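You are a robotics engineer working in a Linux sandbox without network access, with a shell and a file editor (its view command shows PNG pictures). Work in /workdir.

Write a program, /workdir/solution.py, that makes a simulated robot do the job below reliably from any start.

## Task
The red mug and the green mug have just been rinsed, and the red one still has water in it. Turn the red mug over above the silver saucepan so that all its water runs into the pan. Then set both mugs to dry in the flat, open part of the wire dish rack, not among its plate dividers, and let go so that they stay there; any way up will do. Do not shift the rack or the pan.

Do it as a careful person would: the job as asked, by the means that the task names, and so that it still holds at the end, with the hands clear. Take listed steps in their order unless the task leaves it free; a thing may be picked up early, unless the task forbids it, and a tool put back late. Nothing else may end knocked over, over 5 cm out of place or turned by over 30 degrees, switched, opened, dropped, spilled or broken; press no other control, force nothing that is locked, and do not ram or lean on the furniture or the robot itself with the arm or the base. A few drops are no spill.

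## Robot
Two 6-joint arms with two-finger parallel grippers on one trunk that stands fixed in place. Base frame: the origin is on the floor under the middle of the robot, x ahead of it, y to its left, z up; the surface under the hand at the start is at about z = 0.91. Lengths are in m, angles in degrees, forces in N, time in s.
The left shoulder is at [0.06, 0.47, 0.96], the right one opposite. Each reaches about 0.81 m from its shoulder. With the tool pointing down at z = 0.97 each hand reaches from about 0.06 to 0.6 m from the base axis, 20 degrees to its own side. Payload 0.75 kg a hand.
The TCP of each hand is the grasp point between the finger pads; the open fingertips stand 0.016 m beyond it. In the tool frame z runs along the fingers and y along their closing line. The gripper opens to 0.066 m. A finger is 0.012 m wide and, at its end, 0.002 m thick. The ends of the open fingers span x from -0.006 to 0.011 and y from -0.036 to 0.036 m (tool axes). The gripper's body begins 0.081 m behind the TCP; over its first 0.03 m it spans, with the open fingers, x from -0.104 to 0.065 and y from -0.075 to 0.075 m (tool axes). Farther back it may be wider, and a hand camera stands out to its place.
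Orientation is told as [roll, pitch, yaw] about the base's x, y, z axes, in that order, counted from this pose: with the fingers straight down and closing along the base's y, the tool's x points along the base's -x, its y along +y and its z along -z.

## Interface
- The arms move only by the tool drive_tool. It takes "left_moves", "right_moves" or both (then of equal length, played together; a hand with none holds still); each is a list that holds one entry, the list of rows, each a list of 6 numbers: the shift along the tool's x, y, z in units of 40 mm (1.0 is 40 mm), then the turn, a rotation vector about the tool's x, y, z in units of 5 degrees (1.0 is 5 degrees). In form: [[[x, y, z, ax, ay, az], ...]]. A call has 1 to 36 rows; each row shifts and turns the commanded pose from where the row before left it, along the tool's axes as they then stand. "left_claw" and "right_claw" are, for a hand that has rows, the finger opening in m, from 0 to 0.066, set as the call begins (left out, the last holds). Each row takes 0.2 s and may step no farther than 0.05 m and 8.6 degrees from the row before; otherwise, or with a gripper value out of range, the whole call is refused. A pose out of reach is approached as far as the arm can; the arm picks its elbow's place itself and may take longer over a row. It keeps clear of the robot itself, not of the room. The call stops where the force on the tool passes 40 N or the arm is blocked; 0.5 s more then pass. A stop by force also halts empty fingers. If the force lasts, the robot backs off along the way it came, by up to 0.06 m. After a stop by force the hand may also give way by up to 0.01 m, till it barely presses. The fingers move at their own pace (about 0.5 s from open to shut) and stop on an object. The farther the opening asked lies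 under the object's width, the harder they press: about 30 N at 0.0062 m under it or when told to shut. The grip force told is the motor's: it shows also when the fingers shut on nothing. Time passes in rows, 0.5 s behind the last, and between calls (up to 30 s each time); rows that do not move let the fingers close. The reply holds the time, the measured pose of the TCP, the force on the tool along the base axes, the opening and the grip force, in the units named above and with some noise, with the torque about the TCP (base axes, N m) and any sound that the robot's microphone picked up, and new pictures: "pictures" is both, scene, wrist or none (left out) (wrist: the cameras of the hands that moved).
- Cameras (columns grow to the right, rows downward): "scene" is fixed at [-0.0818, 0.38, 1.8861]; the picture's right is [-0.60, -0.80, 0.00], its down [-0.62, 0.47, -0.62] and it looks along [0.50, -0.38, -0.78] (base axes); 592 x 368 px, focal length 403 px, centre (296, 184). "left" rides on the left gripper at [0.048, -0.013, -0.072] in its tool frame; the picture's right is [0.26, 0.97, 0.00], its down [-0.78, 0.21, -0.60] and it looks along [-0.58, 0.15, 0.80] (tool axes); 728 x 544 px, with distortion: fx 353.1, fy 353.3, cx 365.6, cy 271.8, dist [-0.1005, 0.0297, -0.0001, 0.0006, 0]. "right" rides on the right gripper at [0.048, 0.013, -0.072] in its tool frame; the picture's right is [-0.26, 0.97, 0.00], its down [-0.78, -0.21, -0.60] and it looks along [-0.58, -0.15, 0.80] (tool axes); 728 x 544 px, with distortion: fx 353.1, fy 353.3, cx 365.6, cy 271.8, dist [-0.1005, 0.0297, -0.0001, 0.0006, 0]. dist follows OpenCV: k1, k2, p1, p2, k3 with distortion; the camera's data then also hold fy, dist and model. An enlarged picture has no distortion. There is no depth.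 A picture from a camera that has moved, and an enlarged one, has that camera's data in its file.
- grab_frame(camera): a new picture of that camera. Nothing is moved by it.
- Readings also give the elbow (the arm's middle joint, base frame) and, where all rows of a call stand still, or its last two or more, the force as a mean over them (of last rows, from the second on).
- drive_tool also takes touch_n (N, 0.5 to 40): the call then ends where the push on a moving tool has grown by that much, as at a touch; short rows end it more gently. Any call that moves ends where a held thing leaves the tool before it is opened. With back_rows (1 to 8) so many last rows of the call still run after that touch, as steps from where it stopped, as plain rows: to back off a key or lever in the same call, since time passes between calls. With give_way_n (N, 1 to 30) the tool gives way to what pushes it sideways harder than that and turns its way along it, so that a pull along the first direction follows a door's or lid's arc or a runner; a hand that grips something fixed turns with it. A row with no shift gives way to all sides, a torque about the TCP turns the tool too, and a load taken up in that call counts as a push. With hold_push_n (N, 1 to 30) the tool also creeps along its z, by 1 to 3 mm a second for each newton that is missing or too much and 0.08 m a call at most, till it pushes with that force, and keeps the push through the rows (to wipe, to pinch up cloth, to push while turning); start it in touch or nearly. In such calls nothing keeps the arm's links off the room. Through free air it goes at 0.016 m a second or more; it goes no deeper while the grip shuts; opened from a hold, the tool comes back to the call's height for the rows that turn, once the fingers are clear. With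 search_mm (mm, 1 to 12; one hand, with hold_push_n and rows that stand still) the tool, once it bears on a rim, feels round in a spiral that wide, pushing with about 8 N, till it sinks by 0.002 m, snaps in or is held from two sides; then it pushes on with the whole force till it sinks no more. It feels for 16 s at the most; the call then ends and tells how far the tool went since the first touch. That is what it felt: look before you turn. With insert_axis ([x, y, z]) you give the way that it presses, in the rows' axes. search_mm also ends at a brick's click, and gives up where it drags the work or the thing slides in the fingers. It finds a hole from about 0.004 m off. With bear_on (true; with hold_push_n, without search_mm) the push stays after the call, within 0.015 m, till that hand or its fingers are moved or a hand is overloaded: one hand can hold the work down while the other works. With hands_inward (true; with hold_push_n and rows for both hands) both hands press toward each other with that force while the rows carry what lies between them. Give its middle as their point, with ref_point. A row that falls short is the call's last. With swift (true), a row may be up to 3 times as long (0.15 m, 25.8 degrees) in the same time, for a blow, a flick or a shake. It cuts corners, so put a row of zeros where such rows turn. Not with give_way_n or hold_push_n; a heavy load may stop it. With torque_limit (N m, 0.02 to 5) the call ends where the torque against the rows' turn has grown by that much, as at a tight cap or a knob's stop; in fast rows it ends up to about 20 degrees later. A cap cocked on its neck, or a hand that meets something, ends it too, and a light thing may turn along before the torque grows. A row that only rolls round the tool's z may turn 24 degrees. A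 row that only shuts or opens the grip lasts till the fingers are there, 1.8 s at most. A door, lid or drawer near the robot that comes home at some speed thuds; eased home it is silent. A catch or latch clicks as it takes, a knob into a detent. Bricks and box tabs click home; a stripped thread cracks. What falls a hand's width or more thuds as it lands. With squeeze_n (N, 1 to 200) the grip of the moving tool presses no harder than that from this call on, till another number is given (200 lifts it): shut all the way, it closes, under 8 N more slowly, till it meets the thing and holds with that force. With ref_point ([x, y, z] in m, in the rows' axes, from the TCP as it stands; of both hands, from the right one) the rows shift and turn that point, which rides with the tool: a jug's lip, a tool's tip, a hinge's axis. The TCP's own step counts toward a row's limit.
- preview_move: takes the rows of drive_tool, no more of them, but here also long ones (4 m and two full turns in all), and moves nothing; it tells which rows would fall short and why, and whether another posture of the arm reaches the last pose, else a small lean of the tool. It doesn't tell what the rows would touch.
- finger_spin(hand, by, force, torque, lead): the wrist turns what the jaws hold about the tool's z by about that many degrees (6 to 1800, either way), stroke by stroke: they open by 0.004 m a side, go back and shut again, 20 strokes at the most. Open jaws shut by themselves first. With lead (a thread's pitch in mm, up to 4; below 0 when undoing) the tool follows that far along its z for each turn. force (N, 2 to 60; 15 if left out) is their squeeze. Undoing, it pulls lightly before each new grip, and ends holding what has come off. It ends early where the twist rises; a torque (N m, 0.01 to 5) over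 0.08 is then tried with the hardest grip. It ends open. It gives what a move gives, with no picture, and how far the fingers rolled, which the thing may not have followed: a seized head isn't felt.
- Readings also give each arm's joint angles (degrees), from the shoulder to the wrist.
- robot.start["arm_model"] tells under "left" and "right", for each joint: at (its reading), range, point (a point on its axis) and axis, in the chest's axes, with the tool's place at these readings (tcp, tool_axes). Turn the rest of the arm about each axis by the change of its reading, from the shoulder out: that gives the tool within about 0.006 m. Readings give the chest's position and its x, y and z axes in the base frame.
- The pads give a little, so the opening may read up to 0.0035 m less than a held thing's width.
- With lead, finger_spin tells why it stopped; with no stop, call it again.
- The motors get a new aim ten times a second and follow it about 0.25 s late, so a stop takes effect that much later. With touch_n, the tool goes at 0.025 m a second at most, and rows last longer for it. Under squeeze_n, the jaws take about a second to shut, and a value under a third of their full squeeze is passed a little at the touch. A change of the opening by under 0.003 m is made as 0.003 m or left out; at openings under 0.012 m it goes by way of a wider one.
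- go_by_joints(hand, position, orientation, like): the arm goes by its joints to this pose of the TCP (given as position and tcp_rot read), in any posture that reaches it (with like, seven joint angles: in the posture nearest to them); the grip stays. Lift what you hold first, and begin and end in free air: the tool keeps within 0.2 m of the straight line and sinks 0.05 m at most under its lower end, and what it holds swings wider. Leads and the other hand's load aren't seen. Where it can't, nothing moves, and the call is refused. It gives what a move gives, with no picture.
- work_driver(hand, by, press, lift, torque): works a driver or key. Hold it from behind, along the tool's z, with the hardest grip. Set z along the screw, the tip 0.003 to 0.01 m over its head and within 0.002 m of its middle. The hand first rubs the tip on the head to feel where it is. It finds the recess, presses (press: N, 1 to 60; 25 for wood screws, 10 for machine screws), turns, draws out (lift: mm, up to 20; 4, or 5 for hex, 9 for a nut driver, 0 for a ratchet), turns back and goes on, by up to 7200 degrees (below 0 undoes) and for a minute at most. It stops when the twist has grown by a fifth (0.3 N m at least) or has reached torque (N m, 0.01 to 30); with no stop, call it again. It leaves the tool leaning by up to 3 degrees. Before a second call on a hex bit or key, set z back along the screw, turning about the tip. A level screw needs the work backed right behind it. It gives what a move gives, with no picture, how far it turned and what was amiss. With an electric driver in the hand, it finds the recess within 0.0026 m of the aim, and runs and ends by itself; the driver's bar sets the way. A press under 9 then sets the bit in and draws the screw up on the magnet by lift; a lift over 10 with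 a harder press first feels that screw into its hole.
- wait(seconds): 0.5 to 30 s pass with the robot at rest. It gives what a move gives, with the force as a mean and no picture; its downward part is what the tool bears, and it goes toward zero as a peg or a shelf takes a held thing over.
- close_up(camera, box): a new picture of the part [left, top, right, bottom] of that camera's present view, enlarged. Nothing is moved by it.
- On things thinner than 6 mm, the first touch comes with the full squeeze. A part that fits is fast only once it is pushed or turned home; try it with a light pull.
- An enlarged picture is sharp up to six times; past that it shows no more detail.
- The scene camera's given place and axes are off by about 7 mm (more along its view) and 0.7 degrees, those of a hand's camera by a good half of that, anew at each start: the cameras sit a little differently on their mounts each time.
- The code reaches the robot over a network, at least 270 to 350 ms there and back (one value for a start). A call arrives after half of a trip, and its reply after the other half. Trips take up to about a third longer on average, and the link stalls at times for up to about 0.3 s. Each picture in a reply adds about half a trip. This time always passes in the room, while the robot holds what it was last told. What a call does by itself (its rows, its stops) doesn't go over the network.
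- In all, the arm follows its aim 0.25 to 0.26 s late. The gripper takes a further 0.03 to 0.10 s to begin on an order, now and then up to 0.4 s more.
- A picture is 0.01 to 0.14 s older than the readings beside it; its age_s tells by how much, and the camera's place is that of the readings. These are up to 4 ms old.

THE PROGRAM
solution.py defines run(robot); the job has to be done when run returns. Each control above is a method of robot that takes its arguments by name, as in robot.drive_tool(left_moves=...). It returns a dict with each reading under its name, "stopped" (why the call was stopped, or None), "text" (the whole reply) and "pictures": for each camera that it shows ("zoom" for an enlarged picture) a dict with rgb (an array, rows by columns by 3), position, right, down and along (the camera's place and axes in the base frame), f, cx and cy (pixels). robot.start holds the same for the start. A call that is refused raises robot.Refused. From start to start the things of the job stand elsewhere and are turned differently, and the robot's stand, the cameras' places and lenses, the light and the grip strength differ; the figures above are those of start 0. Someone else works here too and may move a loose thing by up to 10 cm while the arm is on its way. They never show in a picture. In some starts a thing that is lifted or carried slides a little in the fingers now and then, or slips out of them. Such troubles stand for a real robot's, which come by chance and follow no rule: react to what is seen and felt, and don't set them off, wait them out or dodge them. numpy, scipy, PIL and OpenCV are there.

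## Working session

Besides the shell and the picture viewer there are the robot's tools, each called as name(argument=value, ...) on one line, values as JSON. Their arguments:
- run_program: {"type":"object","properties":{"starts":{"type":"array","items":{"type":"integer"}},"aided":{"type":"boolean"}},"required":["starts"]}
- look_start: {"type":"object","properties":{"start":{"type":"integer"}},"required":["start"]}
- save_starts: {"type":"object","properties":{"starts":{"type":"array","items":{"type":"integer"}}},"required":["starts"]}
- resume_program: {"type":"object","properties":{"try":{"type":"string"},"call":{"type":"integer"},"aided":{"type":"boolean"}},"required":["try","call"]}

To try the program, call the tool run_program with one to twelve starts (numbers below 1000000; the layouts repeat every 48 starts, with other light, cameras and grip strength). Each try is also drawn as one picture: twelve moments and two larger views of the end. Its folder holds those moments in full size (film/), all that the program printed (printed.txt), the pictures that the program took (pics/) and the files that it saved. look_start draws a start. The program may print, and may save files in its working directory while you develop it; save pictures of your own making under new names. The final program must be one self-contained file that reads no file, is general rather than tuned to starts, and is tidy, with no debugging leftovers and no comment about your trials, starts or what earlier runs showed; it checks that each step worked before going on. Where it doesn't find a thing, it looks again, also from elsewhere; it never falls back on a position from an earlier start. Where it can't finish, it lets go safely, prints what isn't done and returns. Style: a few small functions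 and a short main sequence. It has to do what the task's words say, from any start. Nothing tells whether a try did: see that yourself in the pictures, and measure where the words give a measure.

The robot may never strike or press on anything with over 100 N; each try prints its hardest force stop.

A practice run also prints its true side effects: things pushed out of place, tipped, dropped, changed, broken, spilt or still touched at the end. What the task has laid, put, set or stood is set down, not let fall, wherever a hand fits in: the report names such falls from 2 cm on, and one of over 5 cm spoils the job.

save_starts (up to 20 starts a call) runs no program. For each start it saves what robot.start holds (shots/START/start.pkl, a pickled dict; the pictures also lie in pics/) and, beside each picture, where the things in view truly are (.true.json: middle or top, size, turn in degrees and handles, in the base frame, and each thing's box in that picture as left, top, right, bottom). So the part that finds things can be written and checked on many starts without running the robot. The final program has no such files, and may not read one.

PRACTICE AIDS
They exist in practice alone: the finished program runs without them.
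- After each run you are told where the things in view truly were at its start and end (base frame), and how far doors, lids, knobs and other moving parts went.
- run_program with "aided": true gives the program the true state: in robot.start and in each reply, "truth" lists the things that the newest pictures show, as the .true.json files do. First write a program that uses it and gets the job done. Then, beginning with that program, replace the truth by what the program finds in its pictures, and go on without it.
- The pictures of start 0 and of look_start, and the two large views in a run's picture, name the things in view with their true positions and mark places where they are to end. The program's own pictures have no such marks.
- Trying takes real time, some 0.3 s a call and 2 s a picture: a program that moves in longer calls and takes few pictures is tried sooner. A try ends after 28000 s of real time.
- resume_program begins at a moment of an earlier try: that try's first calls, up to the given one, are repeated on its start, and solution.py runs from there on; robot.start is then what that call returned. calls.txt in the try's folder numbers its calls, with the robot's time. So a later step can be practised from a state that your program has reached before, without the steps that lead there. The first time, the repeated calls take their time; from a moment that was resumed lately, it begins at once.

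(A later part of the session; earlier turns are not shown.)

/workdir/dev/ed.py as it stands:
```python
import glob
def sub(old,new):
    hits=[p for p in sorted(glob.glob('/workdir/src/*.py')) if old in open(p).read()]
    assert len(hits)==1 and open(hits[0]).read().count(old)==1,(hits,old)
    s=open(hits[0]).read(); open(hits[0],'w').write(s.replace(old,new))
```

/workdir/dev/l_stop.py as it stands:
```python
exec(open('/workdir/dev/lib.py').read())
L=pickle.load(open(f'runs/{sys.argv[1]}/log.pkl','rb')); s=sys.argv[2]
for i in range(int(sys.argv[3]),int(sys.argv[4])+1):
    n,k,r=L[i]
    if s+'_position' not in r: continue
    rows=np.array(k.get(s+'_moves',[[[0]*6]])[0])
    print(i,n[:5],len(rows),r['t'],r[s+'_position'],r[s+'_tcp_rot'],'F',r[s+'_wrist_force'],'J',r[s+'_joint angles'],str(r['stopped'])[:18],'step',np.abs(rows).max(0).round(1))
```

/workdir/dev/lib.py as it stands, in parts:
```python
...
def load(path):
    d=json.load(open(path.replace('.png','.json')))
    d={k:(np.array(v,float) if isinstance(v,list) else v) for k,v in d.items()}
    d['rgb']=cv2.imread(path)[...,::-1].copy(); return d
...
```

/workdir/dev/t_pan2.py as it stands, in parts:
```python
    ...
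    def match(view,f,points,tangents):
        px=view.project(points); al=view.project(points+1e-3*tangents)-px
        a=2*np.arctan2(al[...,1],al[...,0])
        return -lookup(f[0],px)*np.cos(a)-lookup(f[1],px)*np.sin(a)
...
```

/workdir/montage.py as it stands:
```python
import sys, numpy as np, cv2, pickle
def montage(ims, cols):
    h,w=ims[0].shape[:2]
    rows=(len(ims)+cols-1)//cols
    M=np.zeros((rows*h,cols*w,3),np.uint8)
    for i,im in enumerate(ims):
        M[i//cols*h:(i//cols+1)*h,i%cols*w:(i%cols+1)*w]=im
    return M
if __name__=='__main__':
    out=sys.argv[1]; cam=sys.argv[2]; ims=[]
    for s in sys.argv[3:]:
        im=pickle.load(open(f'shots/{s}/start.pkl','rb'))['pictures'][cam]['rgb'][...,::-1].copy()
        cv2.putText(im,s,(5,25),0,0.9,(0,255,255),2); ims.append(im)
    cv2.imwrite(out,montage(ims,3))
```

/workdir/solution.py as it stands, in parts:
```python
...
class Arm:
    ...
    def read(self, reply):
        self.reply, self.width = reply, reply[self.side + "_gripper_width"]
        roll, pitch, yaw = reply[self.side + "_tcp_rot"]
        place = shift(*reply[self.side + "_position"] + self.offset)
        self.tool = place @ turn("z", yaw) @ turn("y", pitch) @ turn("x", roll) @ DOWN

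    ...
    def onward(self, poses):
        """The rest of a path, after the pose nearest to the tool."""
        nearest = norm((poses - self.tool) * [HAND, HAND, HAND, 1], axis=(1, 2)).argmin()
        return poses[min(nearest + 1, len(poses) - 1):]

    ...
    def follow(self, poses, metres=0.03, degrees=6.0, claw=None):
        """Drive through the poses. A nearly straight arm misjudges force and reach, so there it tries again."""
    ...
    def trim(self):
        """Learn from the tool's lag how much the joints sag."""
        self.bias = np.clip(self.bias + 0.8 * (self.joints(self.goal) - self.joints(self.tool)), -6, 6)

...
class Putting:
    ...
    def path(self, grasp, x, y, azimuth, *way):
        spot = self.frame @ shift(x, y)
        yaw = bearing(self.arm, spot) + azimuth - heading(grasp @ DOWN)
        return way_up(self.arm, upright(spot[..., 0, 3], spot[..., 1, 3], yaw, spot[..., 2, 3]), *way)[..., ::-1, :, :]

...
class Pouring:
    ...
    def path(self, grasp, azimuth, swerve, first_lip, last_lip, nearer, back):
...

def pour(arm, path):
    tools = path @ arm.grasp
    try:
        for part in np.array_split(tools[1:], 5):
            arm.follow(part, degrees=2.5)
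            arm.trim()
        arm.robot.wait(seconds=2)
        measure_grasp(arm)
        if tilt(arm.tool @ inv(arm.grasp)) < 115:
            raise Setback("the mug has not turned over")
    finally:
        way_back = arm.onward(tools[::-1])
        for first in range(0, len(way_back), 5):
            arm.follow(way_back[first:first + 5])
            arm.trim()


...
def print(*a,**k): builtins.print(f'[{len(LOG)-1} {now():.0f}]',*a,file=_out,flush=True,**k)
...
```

```bash
cd /workdir; cut -c1-200 runs/040_start1246/out.txt | sed 's/the force on the tool passed.*//' | head -75; cat runs/040_start1246/printed.txt | head -20
```

```text
[4 11] locate dish rack 0.07 (0.702 0.084 0.910 h-91 t0) T(0.720 0.100 0.910 h-90 t0) m=(1068, 1106) rack=0.78
[6 11] locate saucepan 0.07 (0.696 -0.286 0.910 h177 t0) T(0.714 -0.259 0.910 h177 t0) pan=0.81 at=[ 0.696 -0.286]
[8 11] locate red mug 0.07 (0.414 -0.099 0.910 h-160 t0) T(0.439 -0.077 0.909 h-158 t0) tilt0 m=(95, 171)
[10 11] locate green mug 0.07 (0.354 0.234 0.910 h78 t0) T(0.375 0.247 0.909 h91 t0) tilt0 m=(116, 186)
[13 38] align left [-16. -18.   2.] m=(807, 928) rack=0.66
[18 64] align right [-16. -18. -12.] m=(670, 880) rack=0.48
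[21 80] locate red mug 0.11 (0.414 -0.098 0.910 h-160 t0) T(0.439 -0.077 0.909 h-158 t0) tilt0 m=(96, 171)
[24 92] locate red mug 0.12 (0.417 -0.075 0.910 h-152 t0) T(0.439 -0.077 0.909 h-158 t0) tilt0 m=(69, 162)
[24 92] plan [ 1.3  2.3  1.6  1.6  3.5  2.   2.7  2.4 10.3] [  3.04  -0.79  34.98   0.02   1.41 113.22   4.3  133.32  60.     0.01   0.13] 1.53
[24 92] == pick_up right
[27 103]   confirm [ 4.9  7.1 -1.9] (0.421 -0.092 0.908 h-152 t2) m=(77, 166)
[30 108]   confirm [-1.4 -1.5 -2.6] (0.420 -0.094 0.906 h-152 t2) m=(59, 136)
[33 111]   confirm [-2.1 -1.6 -1.5] (0.420 -0.094 0.904 h-152 t3) m=(62, 144)
[39 124] STOP stopped in row 20 (right hand): the held thing left the tool; the commanded pose is now the measured one []
[39 124] Setback: the mug is not in the fingers
[42 136] locate red mug 0.11 (0.482 -0.149 0.910 h173 t0) T(0.507 -0.126 0.909 h174 t0) tilt0 m=(95, 169)
[45 147] locate red mug 0.12 (0.491 -0.123 0.910 h-179 t0) T(0.507 -0.126 0.909 h174 t0) tilt0 m=(92, 172)
[45 147] plan [1.1 2.5 1.6 2.1 2.4 1.6 2.7 2.7 4.2] [ -40.43    0.94   35.      0.     13.98 -100.47  -24.5   150.     37.51    0.01    0.13] 1.72
[45 147] == pick_up right
[48 159]   confirm [ 1.8 20.5 -2. ] (0.490 -0.129 0.908 h-178 t4) m=(104, 171)
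[50 163]   confirm [ 1.  -2.1 -2.6] (0.491 -0.133 0.906 h-179 t4) m=(79, 151)
[53 167]   confirm [-1.  -1.7 -1.4] (0.489 -0.135 0.904 h-179 t4) m=(73, 151)
[60 180]   grasp slid 7.1 tip(lean 35 t 7.7 r 36.0 z 74.0) tip(lean 35 t 12.9 r 34.7 z 71.1) w 0.0058 (0.480 -0.137 1.076 h171 t15) T(0.492 -0.136 1.077 h168 t0) tilt14 m=(62, 164)
[60 180] plan [1.2 2.4 1.5 2.1] [-114.3    -4.76  150.     52.44    0.      0.15] 1.25
[62 188] locate dish rack 0.11 (0.702 0.084 0.910 h-91 t0) T(0.720 0.100 0.910 h-90 t0) m=(1068, 1106) rack=0.78
[63 188] locate saucepan 0.11 (0.694 -0.288 0.910 h177 t0) T(0.714 -0.259 0.910 h177 t0) pan=0.81 at=[ 0.694 -0.288]
[64 188] locate green mug 0.11 (0.354 0.235 0.910 h78 t0) T(0.375 0.247 0.909 h91 t0) tilt0 m=(105, 186)
[65 188]   grasp slid 4.8 tip(lean 35 t 12.9 r 34.7 z 71.1) tip(lean 32 t 12.0 r 35.5 z 70.8) w 0.0058 (0.567 -0.281 1.066 h-132 t4) T(0.577 -0.267 1.065 h-132 t0) tilt6 m=(59, 153)
[65 188] == pour right
[72 218]   grasp slid 3.2 tip(lean 32 t 12.0 r 35.5 z 70.8) tip(lean 33 t 10.9 r 36.5 z 72.9) w 0.0058 (0.704 -0.253 1.280 h-156 t145) T[0.694, -0.262, 1.267] yaw-151.0 tilt148 mine [ 0.682 -0.287  1.
[73 221] STOP stopped in row 5 (right hand): 
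[74 222] STOP stopped in row 5 (right hand): 
[75 224] STOP stopped in row 4 (right hand): 
[77 227] STOP stopped in row 2 (right hand): 
[78 229] STOP stopped in row 4 (right hand): 
[80 235] plan [0.  0.1 0.4 2.7] [ 0.15  0.01 -3.61  0.   14.33 28.79] 1.78
[80 235] plan [8.6 6.1 1.4 2.7] [ 0.41  0.03 16.19  0.    0.   17.29] 0.18
[83 243] locate dish rack 0.11 (0.702 0.084 0.910 h-91 t0) T(0.720 0.100 0.910 h-90 t0) m=(1066, 1106) rack=0.78
[84 243] locate saucepan 0.11 (0.694 -0.288 0.910 h176 t0) T(0.714 -0.259 0.910 h177 t0) pan=0.8 at=[ 0.694 -0.288]
[85 243] locate green mug 0.11 (0.354 0.234 0.910 h78 t0) T(0.375 0.247 0.909 h91 t0) tilt0 m=(115, 187)
[86 243]   grasp slid 15.5 tip(lean 33 t 10.9 r 36.5 z 72.9) tip(lean 24 t 9.2 r 36.5 z 69.6) w 0.0046 (0.414 0.047 1.079 h-109 t26) T(0.425 0.041 1.065 h-111 t0) tilt20 m=(65, 158)
[86 243] plan [10.2  7.   1.4  2.7] [ 0.4   0.01 27.89  0.    0.   17.94] 0.27
[88 255] locate dish rack 0.11 (0.702 0.084 0.910 h-91 t0) T(0.720 0.100 0.910 h-90 t0) m=(1062, 1106) rack=0.78
[89 255] locate saucepan 0.11 (0.694 -0.288 0.910 h176 t0) T(0.714 -0.259 0.910 h177 t0) pan=0.8 at=[ 0.694 -0.288]
[90 255] locate green mug 0.11 (0.354 0.234 0.910 h78 t0) T(0.375 0.247 0.909 h91 t0) tilt0 m=(116, 187)
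[91 255]   grasp slid 2.1 tip(lean 24 t 9.2 r 36.5 z 69.6) tip(lean 24 t 8.7 r 36.2 z 69.0) w 0.0046 (0.399 0.009 1.077 h-99 t19) T(0.407 0.006 1.069 h-102 t0) tilt12 m=(70, 176)
[91 255] == put_down right
[98 274]   lowered [0.  0.4 2. ] [1.5 3.1 3.3] [15.1, 20.1, 12.8] (0.399 0.008 0.912 h-101 t0)
[103 291] locate red mug 0.11 (0.386 -0.010 0.910 h-100 t0) T(0.410 0.010 0.909 h-104 t0) tilt0 m=(98, 172)
[104 291] locate green mug 0.11 (0.354 0.235 0.910 h78 t0) T(0.375 0.247 0.909 h91 t0) tilt0 m=(109, 186)
[106 302] locate green mug 0.12 (0.358 0.245 0.910 h90 t0) T(0.375 0.247 0.909 h91 t0) tilt0 m=(88, 172)
[106 302] plan [ 1.1  1.5  1.5  2.8  6.   2.3  2.6  4.1 17.8] [90.73 -1.   20.25  0.   10.29 -0.14  0.   14.51  0.01 10.77 23.4 ] 1.09
[106 302] == pick_up left
[108 315]   confirm [11.1 -1.9 10.9] (0.367 0.240 0.921 h97 t5) m=(133, 198)
[111 320]   confirm [ 0.5 -2.  -0.5] (0.367 0.240 0.921 h91 t5) m=(99, 163)
[113 322]   confirm [ 0.2 -1.8 -1. ] (0.367 0.238 0.920 h91 t6) m=(89, 161)
[120 336]   grasp slid 22.5 tip(lean 20 t 4.5 r -36.0 z 68.1) tip(lean 20 t 8.4 r -33.7 z 87.3) w 0.005 (0.365 0.234 1.045 h96 t10) T(0.370 0.247 1.033 h98 t0) tilt12 m=(92, 156)
[120 336] plan [1.1 1.7 1.2 2.7] [-0.14 -0.01  2.93  0.    7.33 22.35] 0.96
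[123 345] locate dish rack 0.11 (0.702 0.084 0.910 h-91 t0) T(0.720 0.100 0.910 h-90 t0) m=(954, 1105) rack=0.63
[124 345] locate saucepan 0.11 None T(0.714 -0.259 0.910 h177 t0) pan=0.51 at=[ 0.694 -0.284]
[125 345] locate red mug 0.11 (0.385 -0.010 0.910 h-100 t0) T(0.410 0.010 0.909 h-104 t0) tilt0 m=(100, 173)
[126 345]   grasp slid 1.9 tip(lean 20 t 8.4 r -33.7 z 87.3) tip(lean 21 t 7.3 r -34.1 z 88.1) w 0.005 (0.618 0.228 1.076 h23 t21) T(0.619 0.249 1.077 h28 t0) tilt24 m=(91, 170)
[126 345] == put_down left
[133 364]   lowered [-0.7 -4.  -2.7] [ 2.3 -9.8  6.3] [23.6, -14.0, 18.1] (0.621 0.224 0.936 h23 t9)
[138 379] locate green mug 0.11 (0.621 0.232 0.934 h29 t0) T(0.636 0.246 0.933 h26 t0) tilt0 m=(114, 191)
[139 379] locate red mug 0.11 (0.385 -0.010 0.910 h-100 t0) T(0.410 0.010 0.909 h-104 t0) tilt0 m=(99, 173)
[142 394] locate red mug 0.12 (0.393 0.009 0.910 h-102 t0) T(0.410 0.010 0.909 h-104 t0) tilt0 m=(88, 178)
[142 394] plan [ 1.5  1.1  1.   2.7  6.7  1.7  2.7  4.5 13.8] [-2.7   0.56 35.    0.03  0.   -0.01 -0.01 31.44  0.    2.72 16.12] 1.41
[142 394] == pick_up left
[145 404]   confirm [ 6.6 12.7 -7.2] (0.395 0.006 0.903 h-76 t2) m=(56, 132)
[148 409]   confirm [-2.3 -2.6  0.4] (0.394 0.005 0.903 h-102 t3) m=(74, 145)
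[151 413]   confirm [-1.3 -4.4 -0.3] (0.393 0.001 0.903 h-102 t4) m=(62, 141)
[155 423]   grasp slid 10.9 tip(lean 35 t 7.7 r 36.0 z 74.0) tip(lean 32 t 11.3 r 38.9 z 71.6) w 0.0056 (0.368 0.019 1.033 h-112 t2) T(0.384 0.028 1.038 h-113 t0) tilt4 m=(59, 135)
[155 423] plan [1.4 0.9 1.  2.7] [-0.01 -0.01 31.01  0.    7.43 21.07] 1.36
[156 429] STOP stopped in row 10 (left hand): the held thing left the tool; the commanded pose is now the measured one []
```

View /workdir/runs/040_start1246/film.png

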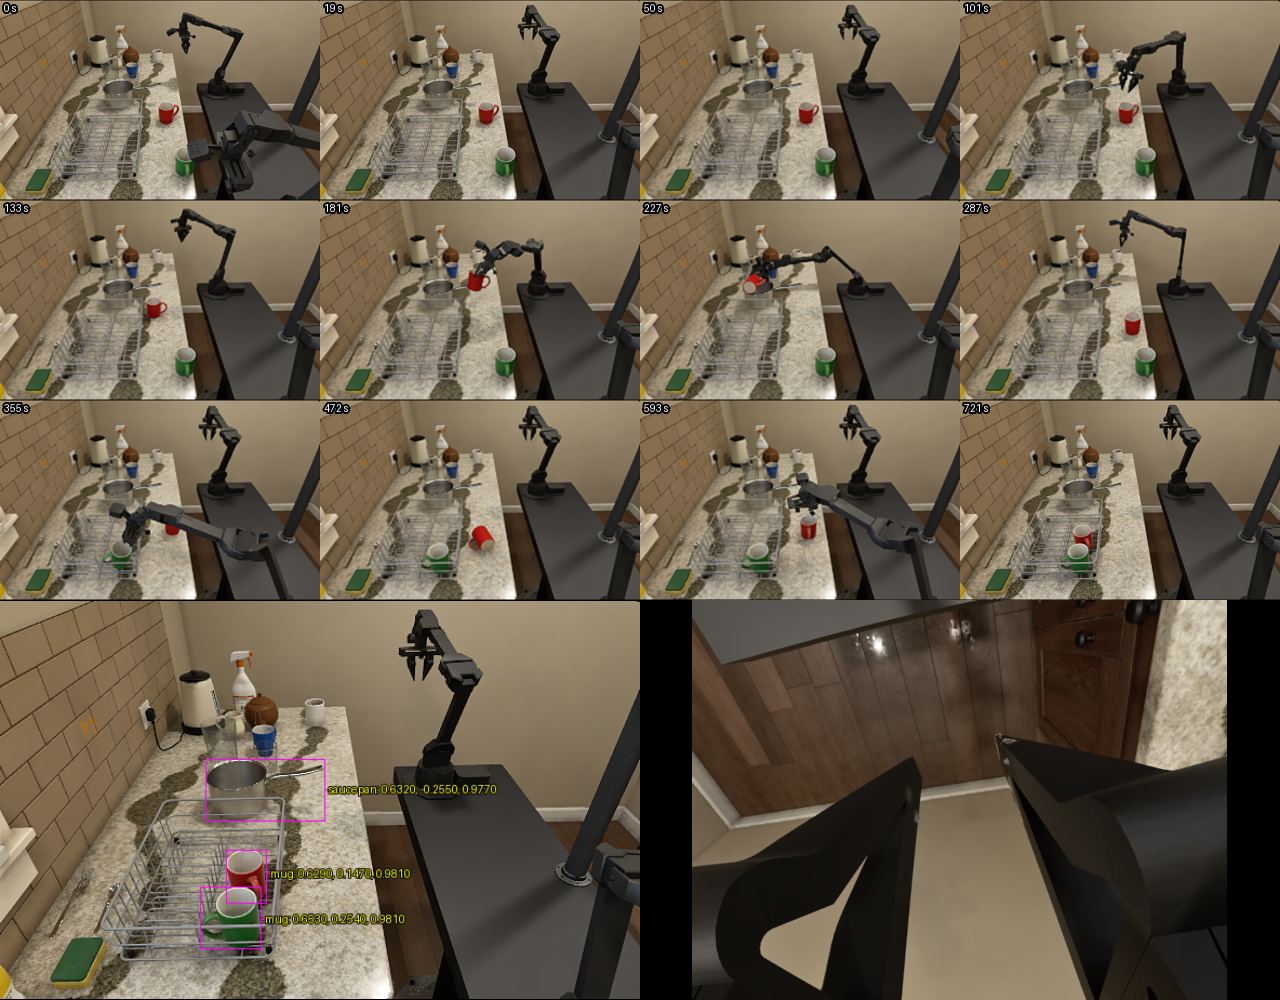

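```bash
cd /workdir && python dev/l_stop.py 040_start1246 right 33 41 2>&1 | cut -c1-220; sed -n 30,46p runs/040_start1246/calls.txt | cut -c1-150; grep -c . runs/039_start1246/out.txt; grep "left the tool\|grasp slid" runs/039_start1246/out.txt | cut -c1-130; cat dev/l_slips.py; cp solution.py /tmp/sol_dev.py; printf 'def run(robot):\n    robot.wait(seconds=1)\n' > solution.py
```

```text
34 drive 2 113.0 [0.4605, -0.0981, 1.0034] [-2.7, -36.6, 50.9] F [5.3, 4.2, 6.0] J [41.9, 15.2, 0.0, 88.4, 4.2, 40.0, -10.5] None step [0.1 0.  0.1 0.1 0.1 0. ]
35 drive 2 114.4 [0.4601, -0.0986, 1.0022] [-2.9, -36.4, 51.4] F [7.0, 5.7, 4.7] J [41.9, 15.2, 0.0, 88.5, 4.2, 40.0, -10.9] None step [0.  0.  0.1 0.  0.  0. ]
36 drive 2 115.8 [0.4593, -0.0988, 1.001] [-2.9, -36.2, 51.4] F [11.2, 8.4, 3.4] J [41.9, 15.2, 0.0, 88.7, 4.2, 40.0, -10.8] None step [0.  0.  0.1 0.  0.1 0. ]
37 drive 2 117.1 [0.4591, -0.0987, 1.0002] [-2.9, -36.3, 51.4] F [6.5, 4.8, -1.9] J [42.0, 15.2, 0.0, 88.9, 4.1, 39.8, -10.8] None step [0.1 0.  0.1 0.  0.1 0. ]
38 drive 5 119.2 [0.4588, -0.0987, 1.0008] [-3.2, -36.3, 51.8] F [7.0, 5.7, -0.6] J [42.0, 15.1, 0.0, 88.9, 4.0, 39.8, -11.0] None step [0. 0. 0. 0. 0. 0.]
39 drive 24 124.5 [0.4491, -0.1047, 1.1203] [-2.8, -36.6, 51.5] F [-1.6, -1.1, -1.5] J [42.2, 11.3, 0.0, 71.4, 3.2, 60.9, -9.1] stopped in row 20  step [0.1 0.  0.2 0.  0.  0. ]
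40 drive 36 132.6 [0.3005, -0.6995, 1.1442] [2.7, -10.4, -41.2] F [11.3, -11.1, 9.1] J [-45.8, -10.0, 0.0, 85.6, 3.6, 94.3, -4.3] None step [0.3 0.7 0.2 0.3 0.2 0.8]
41 drive 10 135.5 [0.1038, -0.7097, 1.1512] [2.1, 0.9, -78.8] F [2.9, -13.9, 9.1] J [-81.3, -18.7, 0.0, 91.7, 2.2, 108.0, -1.9] None step [0.3 0.5 0.1 0.2 0.2 0.9]
30 108.1 s grab_frame
31 109.8 s drive_tool
32 111.1 s drive_tool
33 111.4 s grab_frame
34 113.0 s drive_tool
35 114.4 s drive_tool
36 115.8 s drive_tool
37 117.1 s drive_tool
38 119.2 s drive_tool
39 124.5 s drive_tool
40 132.6 s drive_tool
41 135.5 s drive_tool
42 135.9 s close_up
43 145.8 s drive_tool
44 147.0 s drive_tool
45 147.4 s grab_frame
46 158.0 s drive_tool
134
[40 126]   grasp slid 15.9 tip(lean 35 t 7.6 r -36.0 z 73.9) tip(lean 27 t 12.6 r -35.7 z 63.1) w 0.007 (0.416 -0.091 1.064 h-140 
[46 134]   grasp slid 7.8 tip(lean 27 t 12.6 r -35.7 z 63.1) tip(lean 23 t 10.5 r -36.2 z 63.4) w 0.0061 (0.594 -0.364 1.064 h160 
[73 192]   grasp slid 13.1 tip(lean 23 t 10.5 r -36.2 z 63.4) tip(lean 15 t 6.2 r -36.6 z 62.2) w 0.005 (0.447 -0.041 1.081 h-172 
[80 206]   grasp slid 4.8 tip(lean 15 t 6.2 r -36.6 z 62.2) tip(lean 16 t 6.4 r -37.0 z 66.4) w 0.005 (0.427 -0.055 1.079 h-176 t1
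[113 291]   grasp slid 12.5 tip(lean 35 t 7.7 r -36.0 z 74.0) tip(lean 31 t 15.0 r -36.7 z 66.7) w 0.0068 (0.414 -0.061 1.065 h-17
[119 301]   grasp slid 3.5 tip(lean 31 t 15.0 r -36.7 z 66.7) tip(lean 30 t 13.2 r -37.4 z 65.9) w 0.0068 (0.590 -0.364 1.065 h161
[126 331]   grasp slid 16.1 tip(lean 30 t 13.2 r -37.4 z 65.9) tip(lean 23 t 5.2 r -36.1 z 67.5) w 0.0058 (0.724 -0.310 1.284 h-14
[139 355]   grasp slid 8.5 tip(lean 23 t 5.2 r -36.1 z 67.5) tip(lean 20 t 7.3 r -37.3 z 65.6) w 0.005 (0.398 0.005 1.073 h-147 t2
[178 473]   grasp slid 7.6 tip(lean 28 t 6.2 r -36.0 z 71.2) tip(lean 26 t 8.2 r -34.2 z 72.1) w 0.0046 (0.366 0.161 1.056 h96 t10
[186 484]   grasp slid 2.6 tip(lean 26 t 8.2 r -34.2 z 72.1) tip(lean 27 t 7.9 r -34.7 z 70.2) w 0.0046 (0.616 0.212 1.079 h42 t16
[219 569]   grasp slid 10.4 tip(lean 33 t 7.2 r 36.0 z 73.0) tip(lean 31 t 10.9 r 39.1 z 70.4) w 0.0062 (0.384 0.005 1.050 h-172 t
[227 580]   grasp slid 13.5 tip(lean 31 t 10.9 r 39.1 z 70.4) tip(lean 23 t 10.3 r 38.9 z 64.4) w 0.0056 (0.629 0.071 1.086 h-111 
[233 593]   grasp slid 18.9 tip(lean 23 t 10.3 r 38.9 z 64.4) tip(lean 32 t 17.1 r 39.9 z 70.6) w 0.0054 (0.607 0.054 1.079 h-122 
[239 606]   grasp slid 1.8 tip(lean 32 t 17.1 r 39.9 z 70.6) tip(lean 31 t 18.0 r 39.9 z 69.0) w 0.0054 (0.619 0.064 1.081 h-118 t
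exec(open('/workdir/dev/lib.py').read())
import os
for d in sorted(glob.glob('runs/01[789]*')+glob.glob('runs/020*')+glob.glob('runs/02[5-9]*')+glob.glob('runs/0[3-9]*')):
    if not os.path.exists(d+'/log.pkl'): continue
    L=pickle.load(open(d+'/log.pkl','rb')); o=[]
    for i,(n,k,r) in enumerate(L):
        for s in ('left','right'):
            if k.get(s+'_claw')==0.0:
                w=[f"{r[s+'_gripper_width']*1000:.1f}/{r[s+'_gripper_force']:.0f}N"]; z0=r[s+'_position'][2]; t0=r['t']; last=r[s+'_gripper_width']
                for n2,k2,r2 in L[i+1:]:
                    if s+'_claw' in k2: break
                    if s+'_gripper_width' in r2 and n2=='drive_tool':
                        if abs(r2[s+'_gripper_width']-last)>0.0004: last=r2[s+'_gripper_width']; w.append(f"{last*1000:.1f}@{r2['t']-t0:.0f}")
                        if 'left the tool' in str(r2['stopped']) or last<0.0015: w.append(f"OUT(h{(r2[s+'_position'][2]-z0)*1000:.0f},t{r2['t']-t0:.1f})"); break
                o.append(s[0]+':'+' '.join(w))
    print(d[5:],' | '.join(o))
```

resume_program(try="040_start1246", call=42, aided=true)

```text
start 1246: the program ran to its end; ended at 138 s after 1 calls; force stops 0; side effects: spilled 13 ml or g; red mug was dropped, not set down; something was spilt; mug was let fall 6 cm into its place; picture: runs/041_start1246/film.png
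truly, at the start (base frame, m): mug middle [0.421, -0.084, 0.957], turned -158.0 degrees; saucepan middle [0.632, -0.255, 0.977], turned 177.0 degrees; dish rack top [0.637, 0.1, 0.934], turned -90.0 degrees; mug middle [0.375, 0.266, 0.957], turned 91.0 degrees; tumbler middle [0.65, -0.475, 0.956], turned -90.0 degrees; mug middle [0.66, -0.61, 0.957], turned -120.0 degrees
truly, at the end (base frame, m): mug middle [0.488, -0.124, 0.957], turned 174.0 degrees; saucepan middle [0.632, -0.255, 0.977], turned 177.0 degrees; dish rack top [0.637, 0.1, 0.934], turned -90.0 degrees; mug middle [0.375, 0.266, 0.957], turned 91.0 degrees; mug middle [0.48, -0.868, 0.957], turned -90.0 degrees
truly, parts that move: crockery cupboard drawer slides from 0 (shut) to 487 (open) mm: 0 at the start, 0 to 0 on the way, 0 at the end
```

```bash
cd /workdir && cp /tmp/sol_dev.py solution.py && cat > dev/l_slips2.py <<'E'
exec(open('/workdir/dev/lib.py').read())
import os,re
rows=[]
for d in sorted(glob.glob('runs/02[5-9]*')+glob.glob('runs/0[3-9]*')):
    if not os.path.exists(d+'/log.pkl'): continue
    L=pickle.load(open(d+'/log.pkl','rb')); k0=0
    if 't' not in L[0][2] or L[0][2]['t']>1: continue
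    txt=open(d+'/out.txt').read().split('\n')
    picks=[(int(re.match(r'\[(\d+)',l)[1]),txt[j-1]) for j,l in enumerate(txt) if '== pick_up' in l]
    poured=next((int(re.match(r'\[(\d+)',l)[1]) for l in txt if '== pour' in l),10**6)
    for i,(n,k,r) in enumerate(L):
        for s in ('left','right'):
            if k.get(s+'_claw')==0.0:
                pl=[p for c,p in picks if c<=i][-1]; lean=float(pl.split('] [')[-1].split()[2])
                w=r[s+'_gripper_width']; f=r[s+'_gripper_force']; z0=r[s+'_position'][2]; t0=r['t']; out=None; w1=None
                for n2,k2,r2 in L[i+1:]:
                    if s+'_claw' in k2: break
                    if s+'_gripper_width' in r2 and n2=='drive_tool':
                        if w1 is None: w1=r2[s+'_gripper_width']
                        if 'left the tool' in str(r2['stopped']) or r2[s+'_gripper_width']<0.0015: out=((r2[s+'_position'][2]-z0)*1000,r2['t']-t0); break
                rows.append((d[5:],i,s[0],lean,w*1000,f,i<poured,out))
pickle.dump(rows,open('dev/slips.pkl','wb'))
E
python dev/l_slips2.py; python - <<'E'
import pickle,numpy as np
R=pickle.load(open('/workdir/dev/slips.pkl','rb')); print(len(R))
for r in R:
    if r[-1]: print(r[0],r[1],r[2],'lean %.0f w %.1f F %.0f'%r[3:6],'full' if r[6] else '', 'h %.0f t %.1f'%r[-1])
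A=np.array([(r[3],r[4],r[5],r[6],r[7] is not None) for r in R],float)
for k,name,edges in ((0,'lean',[-50,10,20,28,33,50]),(1,'w',[0,4.2,4.6,5,5.5,6,30]),(2,'F',[0,20,24,28,32,36,60]),(3,'full',[0,.5,2])):
    print(name,[(a,int(A[(A[:,k]>=a)&(A[:,k]<b),4].sum()),int(((A[:,k]>=a)&(A[:,k]<b)).sum())) for a,b in zip(edges,edges[1:])])
E
```

```text
Traceback (most recent call last):
  File "/workdir/dev/l_slips2.py", line 14, in <module>
    pl=[p for c,p in picks if c<=i][-1]; lean=float(pl.split('] [')[-1].split()[2])
       ~~~~~~~~~~~~~~~~~~~~~~~~~~~~^^^^
IndexError: list index out of range
Traceback (most recent call last):
  File "<stdin>", line 2, in <module>
FileNotFoundError: [Errno 2] No such file or directory: '/workdir/dev/slips.pkl'
```

```bash
cd /workdir && sed -i "s/if k.get(s+'_claw')==0.0:/if k.get(s+'_claw')==0.0 and any(c<=i for c,p in picks):/" dev/l_slips2.py && python dev/l_slips2.py; cat > dev/l_slips3.py <<'E'
import pickle,numpy as np
R=pickle.load(open('/workdir/dev/slips.pkl','rb')); print(len(R),len({r[0] for r in R}))
for r in R:
    if r[-1]: print(r[0],r[1],r[2],'lean %.0f w %.1f F %.0f'%r[3:6],'full' if r[6] else '', 'h %.0f t %.1f'%r[-1])
A=np.array([(r[3],r[4],r[5],r[6],r[7] is not None) for r in R],float)
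for k,name,edges in ((0,'lean',[-50,10,20,28,33,50]),(1,'w',[0,4.2,4.6,5,5.5,6,30]),(2,'F',[0,20,24,28,32,36,60]),(3,'full',[0,.5,2])):
    print(name,[(a,int(A[(A[:,k]>=a)&(A[:,k]<b),4].sum()),int(((A[:,k]>=a)&(A[:,k]<b)).sum())) for a,b in zip(edges,edges[1:])])
E
python dev/l_slips3.py
```

```text
227 70
025_start1108 90 l lean 31 w 4.4 F 34  h 128 t 5.5
025_start1114 98 l lean 35 w 4.8 F 29  h 151 t 11.7
025_start1117 36 r lean 33 w 6.5 F 20 full h 90 t 5.0
025_start1150 72 r lean 35 w 5.4 F 33 full h 99 t 5.0
031_start1202 89 l lean 27 w 5.6 F 33  h 62 t 3.6
031_start1207 31 r lean 31 w 6.0 F 28 full h 55 t 3.7
037_start1213 32 r lean 29 w 4.6 F 23 full h 86 t 4.7
037_start1213 50 r lean 28 w 6.1 F 23 full h 97 t 4.8
037_start1213 70 r lean 34 w 6.7 F 23 full h 67 t 4.3
037_start1213 133 l lean 42 w 6.1 F 23 full h 69 t 58.8
037_start1217 128 l lean 26 w 5.0 F 33  h 74 t 4.0
038_start1231 95 l lean 14 w 4.9 F 33  h 66 t 3.7
040_start1246 38 r lean 35 w 5.8 F 29 full h 120 t 5.3
040_start1246 153 l lean 35 w 5.8 F 29  h 159 t 11.5
040_start1246 211 l lean 28 w 5.8 F 30  h 71 t 4.3
040_start1293 32 r lean 35 w 5.6 F 32 full h 50 t 3.6
040_start1293 115 l lean 16 w 4.3 F 32  h 98 t 4.3
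lean [(-50, 0, 8), (10, 2, 32), (20, 2, 54), (28, 5, 38), (33, 8, 95)]
w [(0, 0, 10), (4.2, 2, 17), (4.6, 3, 34), (5, 2, 51), (5.5, 5, 41), (6, 5, 74)]
F [(0, 0, 1), (20, 5, 28), (24, 1, 27), (28, 6, 52), (32, 5, 119), (36, 0, 0)]
full [(0, 8, 142), (0.5, 9, 85)]
```

```bash
cd /workdir && for s in 1210 1294 1293 1306 1238; do echo "#### $s"; grep "STOP\|Setback\|==\|Not done\|END\|SOUND" runs/040_start$s/out.txt | sed 's/the force on the tool passed.*/F/; s/; the commanded.*//' | cut -c1-100 | tr '\n' ';' ; echo; grep -B6 "== pour" runs/040_start$s/out.txt | grep "plan \[" | tail -1; grep -A3 "== pour" runs/040_start$s/out.txt | grep "grasp slid" | cut -c1-260; done; cat runs/040_*/printed.txt | sort | uniq -c | head
```

```text
#### 1210
[24 93] == pick_up right;[47 134] == pour right;[68 193] == put_down right;[85 242] == pick_up left;[106 280] == put_down left;[125 333] == pick_up left;[141 369] STOP stopped in row 2 (left hand): F;[142 370] STOP stopped in row 2 (left hand): F;[148 373] == put_down left;[165 410] END cpu 89;
[41 127] plan [1.  2.4 1.4 3.3] [113.36   9.07 150.    54.6    0.02   0.15] 1.42
[54 164]   grasp slid 15.2 tip(lean 30 t 13.4 r -31.1 z 69.0) tip(lean 27 t 6.9 r -34.6 z 73.1) w 0.0055 (0.693 -0.199 1.275 h39 t137) T[0.676, -0.14, 1.259] yaw47.0 tilt142 mine [ 0.681 -0.168  1.235] axis 145 m=(75, 153)
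#### 1294
[24 91] == pick_up right;[44 130] == pour right;[52 163] STOP stopped in row 5 (right hand): F;[53 164] STOP stopped in row 4 (right hand): F;[55 168] STOP stopped in row 3 (right hand): F;[56 170] STOP stopped in row 7 (right hand): F;[57 172] STOP stopped in row 5 (right hand): F;[58 173] STOP stopped in row 3 (right hand): F;[66 187] == put_down right;[83 236] == pick_up left;[103 278] == put_down left;[119 328] == pick_up left;[140 366] == put_down left;[157 404] END cpu 84;
[38 122] plan [1.  2.3 1.7 2.1] [118.38   2.36 150.    52.62   0.01   0.15] 1.31
[51 160]   grasp slid 3.6 tip(lean 30 t 14.6 r -38.1 z 72.2) tip(lean 31 t 13.2 r -36.8 z 74.8) w 0.0063 (0.736 -0.250 1.287 h-162 t145) T[0.696, -0.272, 1.262] yaw-158.0 tilt146 mine [ 0.699 -0.238  1.254] axis 138 m=(62, 139)
#### 1293
[24 90] == pick_up right;[33 112] STOP stopped in row 12 (right hand): the held thing left the tool;[33 112] Setback: the mug is not in the fingers;[39 138] == pick_up right;[59 178] == pour right;[62 195] STOP stopped in row 5 (right hand): F;[63 197] STOP stopped in row 9 (right hand): F;[69 212] STOP stopped in row 5 (right hand): F;[70 214] STOP stopped in row 4 (right hand): F;[88 246] == put_down right;[102 290] == pick_up left;[116 323] STOP stopped in row 16 (left hand): the held thing left the tool;[116 323] Setback: the mug is not in the fingers;[120 340] == pick_up left;[138 372] == put_down left;[156 421] == pick_up left;[179 462] == put_down left;[196 498] END cpu 105;
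[54 170] plan [0.8 2.3 1.5 1.1] [118.38   1.87 133.22  40.35   0.02   0.15] 1.38
[68 210]   grasp slid 12.2 tip(lean 25 t 3.7 r -33.5 z 64.9) tip(lean 24 t -1.6 r -33.7 z 67.5) w 0.0049 (0.691 -0.330 1.290 h-143 t139) T[0.681, -0.325, 1.264] yaw-145.0 tilt141 mine [ 0.657 -0.316  1.253] axis 126 m=(71, 154)
#### 1306
[24 93] == pick_up right;[58 153] == pour right;[74 200] == put_down right;[93 253] == pick_up left;[114 292] == put_down left;[131 342] == pick_up left;[154 383] == put_down left;[172 422] END cpu 89;
[50 139] plan [1.1 2.4 1.1 3.3] [112.79   8.64 140.87  45.84   0.01   0.15] 1.35
[65 183]   grasp slid 5.3 tip(lean 32 t 4.0 r -30.8 z 73.1) tip(lean 31 t 3.5 r -28.3 z 71.5) w 0.0046 (0.678 -0.161 1.287 h33 t143) T[0.678, -0.141, 1.281] yaw41.0 tilt150 mine [ 0.669 -0.136  1.244] axis 147 m=(67, 143)
#### 1238
[24 93] == pick_up right;[44 131] == pour right;[68 193] == put_down right;[85 242] == pick_up left;[103 278] == put_down left;[120 329] == pick_up left;[137 361] == put_down left;[152 395] END cpu 88;
[37 121] plan [1.3 2.5 1.3 2.5] [-96.3  -14.61 129.77  41.65   0.     0.08] 1.03
[51 161]   grasp slid 19.6 tip(lean 31 t 4.0 r 30.0 z 67.0) tip(lean 26 t -2.7 r 32.2 z 69.7) w 0.006 (0.640 -0.211 1.271 h-150 t135) T[0.627, -0.264, 1.268] yaw-153.0 tilt144 mine [ 0.629 -0.253  1.245] axis -82 m=(57, 157)
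```

```bash
cd /workdir && grep -n STOP runs/040_start1294/out.txt | cut -c1-20 | head -3; python dev/l_stop.py 040_start1294 right 42 62 2>&1 | cut -c1-200
```

```text
22:[52 163] STOP sto
23:[53 164] STOP sto
24:[55 168] STOP sto
45 drive 15 141.3 [0.6491, -0.3541, 1.1712] [-32.3, -44.0, 26.2] F [-22.2, -8.3, -14.3] J [20.1, 24.1, 0.0, 49.7, -31.5, 63.5, 10.2] None step [0.1 0.1 0.1 0.1 0.3 0.4]
46 drive 16 145.4 [0.7202, -0.3054, 1.1781] [-70.4, -31.9, 65.9] F [4.7, 2.0, 5.0] J [23.8, 36.3, 0.0, 40.5, -52.1, 47.4, -3.3] None step [0.1 0.1 0.1 0.2 0.2 0.4]
47 drive 15 149.3 [0.724, -0.2619, 1.1532] [-88.9, -1.9, 78.7] F [7.7, 3.0, 3.5] J [27.8, 37.4, 0.0, 53.6, -89.5, 39.2, 2.1] None step [0.1 0.1 0.  0.2 0.1 0.4]
48 drive 15 153.2 [0.7032, -0.2296, 1.1744] [-106.3, 27.9, 71.3] F [-3.6, -2.2, 0.0] J [31.5, 38.5, 0.0, 57.8, -116.4, 46.9, -5.7] None step [0.  0.1 0.  0.2 0.1 0.4]
49 drive 15 157.1 [0.6923, -0.2058, 1.2345] [-141.8, 46.2, 36.3] F [-18.5, -10.6, -4.5] J [32.4, 45.0, 0.0, 45.8, -133.7, 53.2, -28.9] None step [0.1 0.1 0.  0.2 0.2 0.4]
50 wait 1 159.9 [0.6924, -0.2058, 1.2345] [-141.9, 46.2, 36.2] F [-10.2, -5.4, -3.1] J [32.4, 45.0, 0.0, 45.8, -133.8, 53.2, -28.9] None step [0 0 0 0 0 0]
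52 drive 10 162.7 [0.7066, -0.2129, 1.1767] [-118.8, 41.6, 58.8] F [-24.6, -16.4, -4.9] J [32.3, 43.8, 0.0, 52.1, -123.7, 50.6, -17.9] stopped in row 5 ( step [0.1 0.3 0.1 0.5 0.5 1. ]
53 drive 7 164.4 [0.7153, -0.2184, 1.139] [-107.9, 34.0, 69.3] F [-15.7, -9.5, -5.1] J [31.7, 43.8, 0.0, 55.3, -119.3, 48.2, -8.3] stopped in row 4 ( step [0.2 0.2 0.1 0.5 0.2 1.1]
54 drive 5 166.3 [0.7256, -0.2418, 1.1194] [-92.9, 12.7, 77.4] F [19.6, 13.4, -17.6] J [29.8, 41.8, 0.0, 54.9, -101.5, 42.8, 0.2] None step [0.4 0.2 0.1 0.5 0.1 1.1]
55 drive 11 167.7 [0.7283, -0.2448, 1.1112] [-90.4, 9.0, 78.3] F [-2.2, -3.4, -1.2] J [29.4, 41.7, 0.0, 54.9, -98.2, 41.6, 1.5] stopped in row 3 ( step [0.2 0.2 0.1 0.5 0.4 1. ]
56 drive 11 169.9 [0.7328, -0.2751, 1.1325] [-80.8, -13.5, 75.4] F [9.5, 5.4, 4.0] J [26.3, 39.2, 0.0, 49.2, -73.9, 40.0, 0.1] stopped in row 7 ( step [0.3 0.5 0.1 0.5 0.4 1. ]
57 drive 7 171.8 [0.7318, -0.2903, 1.1404] [-74.2, -23.1, 71.2] F [8.0, 4.8, 5.1] J [24.7, 38.4, 0.0, 45.3, -60.4, 42.3, -2.9] stopped in row 5 ( step [0.2 0.7 0.2 0.4 0.4 1. ]
58 drive 5 173.3 [0.7302, -0.2922, 1.1324] [-71.8, -25.4, 69.6] F [9.3, 4.4, 5.1] J [24.4, 38.0, 0.0, 46.4, -58.1, 42.5, -1.7] stopped in row 3 ( step [0.2 0.7 0.3 0.4 0.4 1. ]
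59 drive 4 175.0 [0.7055, -0.3186, 1.1916] [-61.3, -39.6, 58.1] F [0.0, -0.3, -12.1] J [22.5, 33.8, 0.0, 38.9, -42.6, 52.0, -2.6] None step [0.1 0.6 0.3 0.1 0.1 1. ]
60 drive 11 178.1 [0.5828, -0.3798, 1.1926] [-0.2, -33.3, -12.7] F [-26.0, -6.8, -22.1] J [15.4, 22.2, 0.0, 39.1, -15.1, 88.8, 24.4] None step [0.3 0.2 0.3 0.3 0.8 0.9]
61 drive 22 185.7 [0.459, -0.017, 1.1482] [2.9, -44.9, 31.5] F [16.5, 21.8, 6.9] J [52.5, 24.4, 0.0, 49.9, -13.4, 62.6, 21.3] None step [0.2 0.5 0.6 0.4 0.5 0.4]
62 drive 2 187.0 [0.4568, -0.0204, 1.1656] [4.2, -47.1, 31.2] F [19.7, 26.9, 12.3] J [52.3, 22.6, 0.0, 50.5, -12.8, 61.4, 20.6] None step [0.3 0.  0.4 0.2 0.4 0.1]
```

```bash
cd /workdir && python - <<'E'
exec(open('dev/ed.py').read())
sub('''def pour(arm, path):
    tools = path @ arm.grasp
    try:
        for part in np.array_split(tools[1:], 5):
            arm.follow(part, degrees=2.5)
            arm.trim()
''','''def turn_slowly(arm, tools):
    for first in range(0, len(tools), 3):
        arm.follow(tools[first:first + 3], degrees=2.5)
        arm.trim()


def pour(arm, path):
    tools = path @ arm.grasp
    try:
        turn_slowly(arm, tools[1:])
''')
sub('''        way_back = arm.onward(tools[::-1])
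        for first in range(0, len(way_back), 5):
            arm.follow(way_back[first:first + 5])
            arm.trim()
''','''        turn_slowly(arm, arm.onward(tools[::-1]))
''')
E
mkdir -p old/v25 && cp src/*.py old/v25/ && cat src/*.py dev/tail.py > solution.py && python -c "import ast;ast.parse(open('solution.py').read())"
```

```text
(no output)
```

run_program(starts=[1294,1342,1341,1354,1390,1389,1325,1357], aided=true)

```text
start 1294: the program ran to its end; ended at 411 s after 152 calls; force stops 0; side effects: none; picture: runs/042_start1294/film.png
truly, at the start (base frame, m): mug middle [0.421, -0.084, 0.957], turned -158.0 degrees; saucepan middle [0.632, -0.255, 0.977], turned 177.0 degrees; dish rack top [0.637, 0.1, 0.934], turned -90.0 degrees; mug middle [0.375, 0.266, 0.957], turned 91.0 degrees; tumbler middle [0.65, -0.475, 0.956], turned -90.0 degrees; mug middle [0.66, -0.61, 0.957], turned -120.0 degrees
truly, at the end (base frame, m): mug middle [0.634, 0.094, 0.981], turned -95.0 degrees; saucepan middle [0.632, -0.255, 0.977], turned 177.0 degrees; mug middle [0.654, 0.254, 0.981], turned 25.0 degrees

start 1342: the program ran to its end; ended at 437 s after 171 calls; force stops 14, the hardest at 40 N; side effects: none; picture: runs/042_start1342/film.png
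truly, at the start (base frame, m): mug middle [0.421, -0.084, 0.957], turned -158.0 degrees; saucepan middle [0.632, -0.255, 0.977], turned 177.0 degrees; dish rack top [0.637, 0.1, 0.934], turned -90.0 degrees; mug middle [0.375, 0.266, 0.957], turned 91.0 degrees; tumbler middle [0.65, -0.475, 0.956], turned -90.0 degrees; mug middle [0.66, -0.61, 0.957], turned -120.0 degrees
truly, at the end (base frame, m): mug middle [0.641, 0.086, 0.981], turned -91.0 degrees; saucepan middle [0.632, -0.255, 0.977], turned 177.0 degrees; dish rack top [0.637, 0.1, 0.934], turned -90.0 degrees; mug middle [0.644, 0.246, 0.981], turned 27.0 degrees

start 1341: the program ran to its end; ended at 618 s after 222 calls; force stops 2, the hardest at 40 N; side effects: none; picture: runs/042_start1341/film.png
truly, at the start (base frame, m): mug middle [0.383, 0.036, 0.957], turned 171.0 degrees; saucepan middle [0.623, -0.292, 0.977], turned 179.0 degrees; dish rack top [0.587, 0.05, 0.934], turned -90.0 degrees; mug middle [0.385, 0.202, 0.957], turned 37.0 degrees; tumbler middle [0.6, -0.525, 0.956], turned -90.0 degrees; mug middle [0.61, -0.66, 0.957], turned -120.0 degrees
truly, at the end (base frame, m): mug middle [0.585, 0.134, 0.981], turned -112.0 degrees; saucepan middle [0.623, -0.292, 0.977], turned 179.0 degrees; mug middle [0.6, 0.03, 0.981], turned 60.0 degrees; mug middle [0.43, -0.918, 0.957], turned -90.0 degrees
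truly, parts that move: crockery cupboard drawer slides from 0 (shut) to 487 (open) mm: 0 at the start, 0 to 0 on the way, 0 at the end; tap spout turns from -42 (shut) to 42 (open) degrees: 0 at the start, 0 to 0 on the way, 0 at the end

start 1354: the program ran to its end; ended at 615 s after 252 calls; force stops 0; side effects: none; picture: runs/042_start1354/film.png
truly, at the start (base frame, m): mug middle [0.531, 0.031, 0.957], turned 12.0 degrees; saucepan middle [0.762, -0.174, 0.977], turned -9.0 degrees; dish rack top [0.737, 0.2, 0.934], turned -90.0 degrees; mug middle [0.564, 0.176, 0.957], turned 4.0 degrees; mug middle [0.58, -0.768, 0.957], turned -90.0 degrees
truly, at the end (base frame, m): mug middle [0.758, 0.201, 0.981], turned 23.0 degrees; saucepan middle [0.762, -0.174, 0.977], turned -9.0 degrees; mug middle [0.758, 0.321, 0.981], turned 5.0 degrees
truly, parts that move: dishwasher program dial turns from 0 (shut) to 240 (open) degrees: 0 at the start, 0 to 0 on the way, 0 at the end; crockery cupboard drawer slides from 0 (shut) to 487 (open) mm: 0 at the start, 0 to 0 on the way, 0 at the end

start 1390: the program ran to its end; ended at 465 s after 168 calls; force stops 0; side effects: none; picture: runs/042_start1390/film.png
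truly, at the start (base frame, m): mug middle [0.421, -0.084, 0.957], turned -158.0 degrees; saucepan middle [0.632, -0.255, 0.977], turned 177.0 degrees; dish rack top [0.637, 0.1, 0.934], turned -90.0 degrees; mug middle [0.375, 0.266, 0.957], turned 91.0 degrees; tumbler middle [0.65, -0.475, 0.956], turned -90.0 degrees; mug middle [0.66, -0.61, 0.957], turned -120.0 degrees
truly, at the end (base frame, m): mug middle [0.627, 0.093, 0.981], turned -99.0 degrees; saucepan middle [0.632, -0.255, 0.977], turned 177.0 degrees; dish rack top [0.637, 0.1, 0.934], turned -90.0 degrees; mug middle [0.645, 0.238, 0.981], turned 37.0 degrees

start 1389: the program ran to its end; ended at 427 s after 159 calls; force stops 0; side effects: none; picture: runs/042_start1389/film.png
truly, at the start (base frame, m): mug middle [0.383, 0.036, 0.957], turned 171.0 degrees; saucepan middle [0.623, -0.292, 0.977], turned 179.0 degrees; dish rack top [0.587, 0.05, 0.934], turned -90.0 degrees; mug middle [0.385, 0.202, 0.957], turned 37.0 degrees; tumbler middle [0.6, -0.525, 0.956], turned -90.0 degrees; mug middle [0.61, -0.66, 0.957], turned -120.0 degrees
truly, at the end (base frame, m): mug middle [0.571, 0.045, 0.981], turned -120.0 degrees; saucepan middle [0.623, -0.292, 0.977], turned 179.0 degrees; mug middle [0.594, 0.185, 0.981], turned -41.0 degrees

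start 1325: the program ran to its end; ended at 426 s after 157 calls; force stops 0; side effects: none; picture: runs/042_start1325/film.png
truly, at the start (base frame, m): mug middle [0.401, -0.129, 0.957], turned -24.0 degrees; saucepan middle [0.742, -0.273, 0.977], turned -22.0 degrees; dish rack top [0.637, 0.1, 0.934], turned -90.0 degrees; mug middle [0.415, 0.2, 0.957], turned 118.0 degrees; tumbler middle [0.65, -0.475, 0.956], turned -90.0 degrees; mug middle [0.66, -0.61, 0.957], turned -120.0 degrees
truly, at the end (base frame, m): mug middle [0.657, 0.087, 0.981], turned 24.0 degrees; saucepan middle [0.742, -0.273, 0.977], turned -22.0 degrees; mug middle [0.635, 0.199, 0.981], turned -124.0 degrees

start 1357: the program ran to its end; ended at 428 s after 159 calls; force stops 4, the hardest at 40 N; side effects: none; picture: runs/042_start1357/film.png
truly, at the start (base frame, m): mug middle [0.338, 0.022, 0.957], turned 88.0 degrees; saucepan middle [0.69, -0.258, 0.977], turned 13.0 degrees; dish rack top [0.714, 0.125, 0.934], turned 94.0 degrees; mug middle [0.385, 0.207, 0.957], turned -93.0 degrees; tumbler middle [0.6, -0.475, 0.956], turned -90.0 degrees; mug middle [0.61, -0.61, 0.957], turned -120.0 degrees
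truly, at the end (base frame, m): mug middle [0.707, 0.113, 0.981], turned -13.0 degrees; saucepan middle [0.69, -0.258, 0.977], turned 13.0 degrees; dish rack top [0.714, 0.125, 0.934], turned 94.0 degrees; mug middle [0.72, 0.227, 0.981], turned -37.0 degrees; mug middle [0.43, -0.868, 0.957], turned -90.0 degrees
truly, parts that move: soap dispenser pump slides from 0 (shut) to 13 (open) mm: -0 at the start, -0 to -0 on the way, -0 at the end
```

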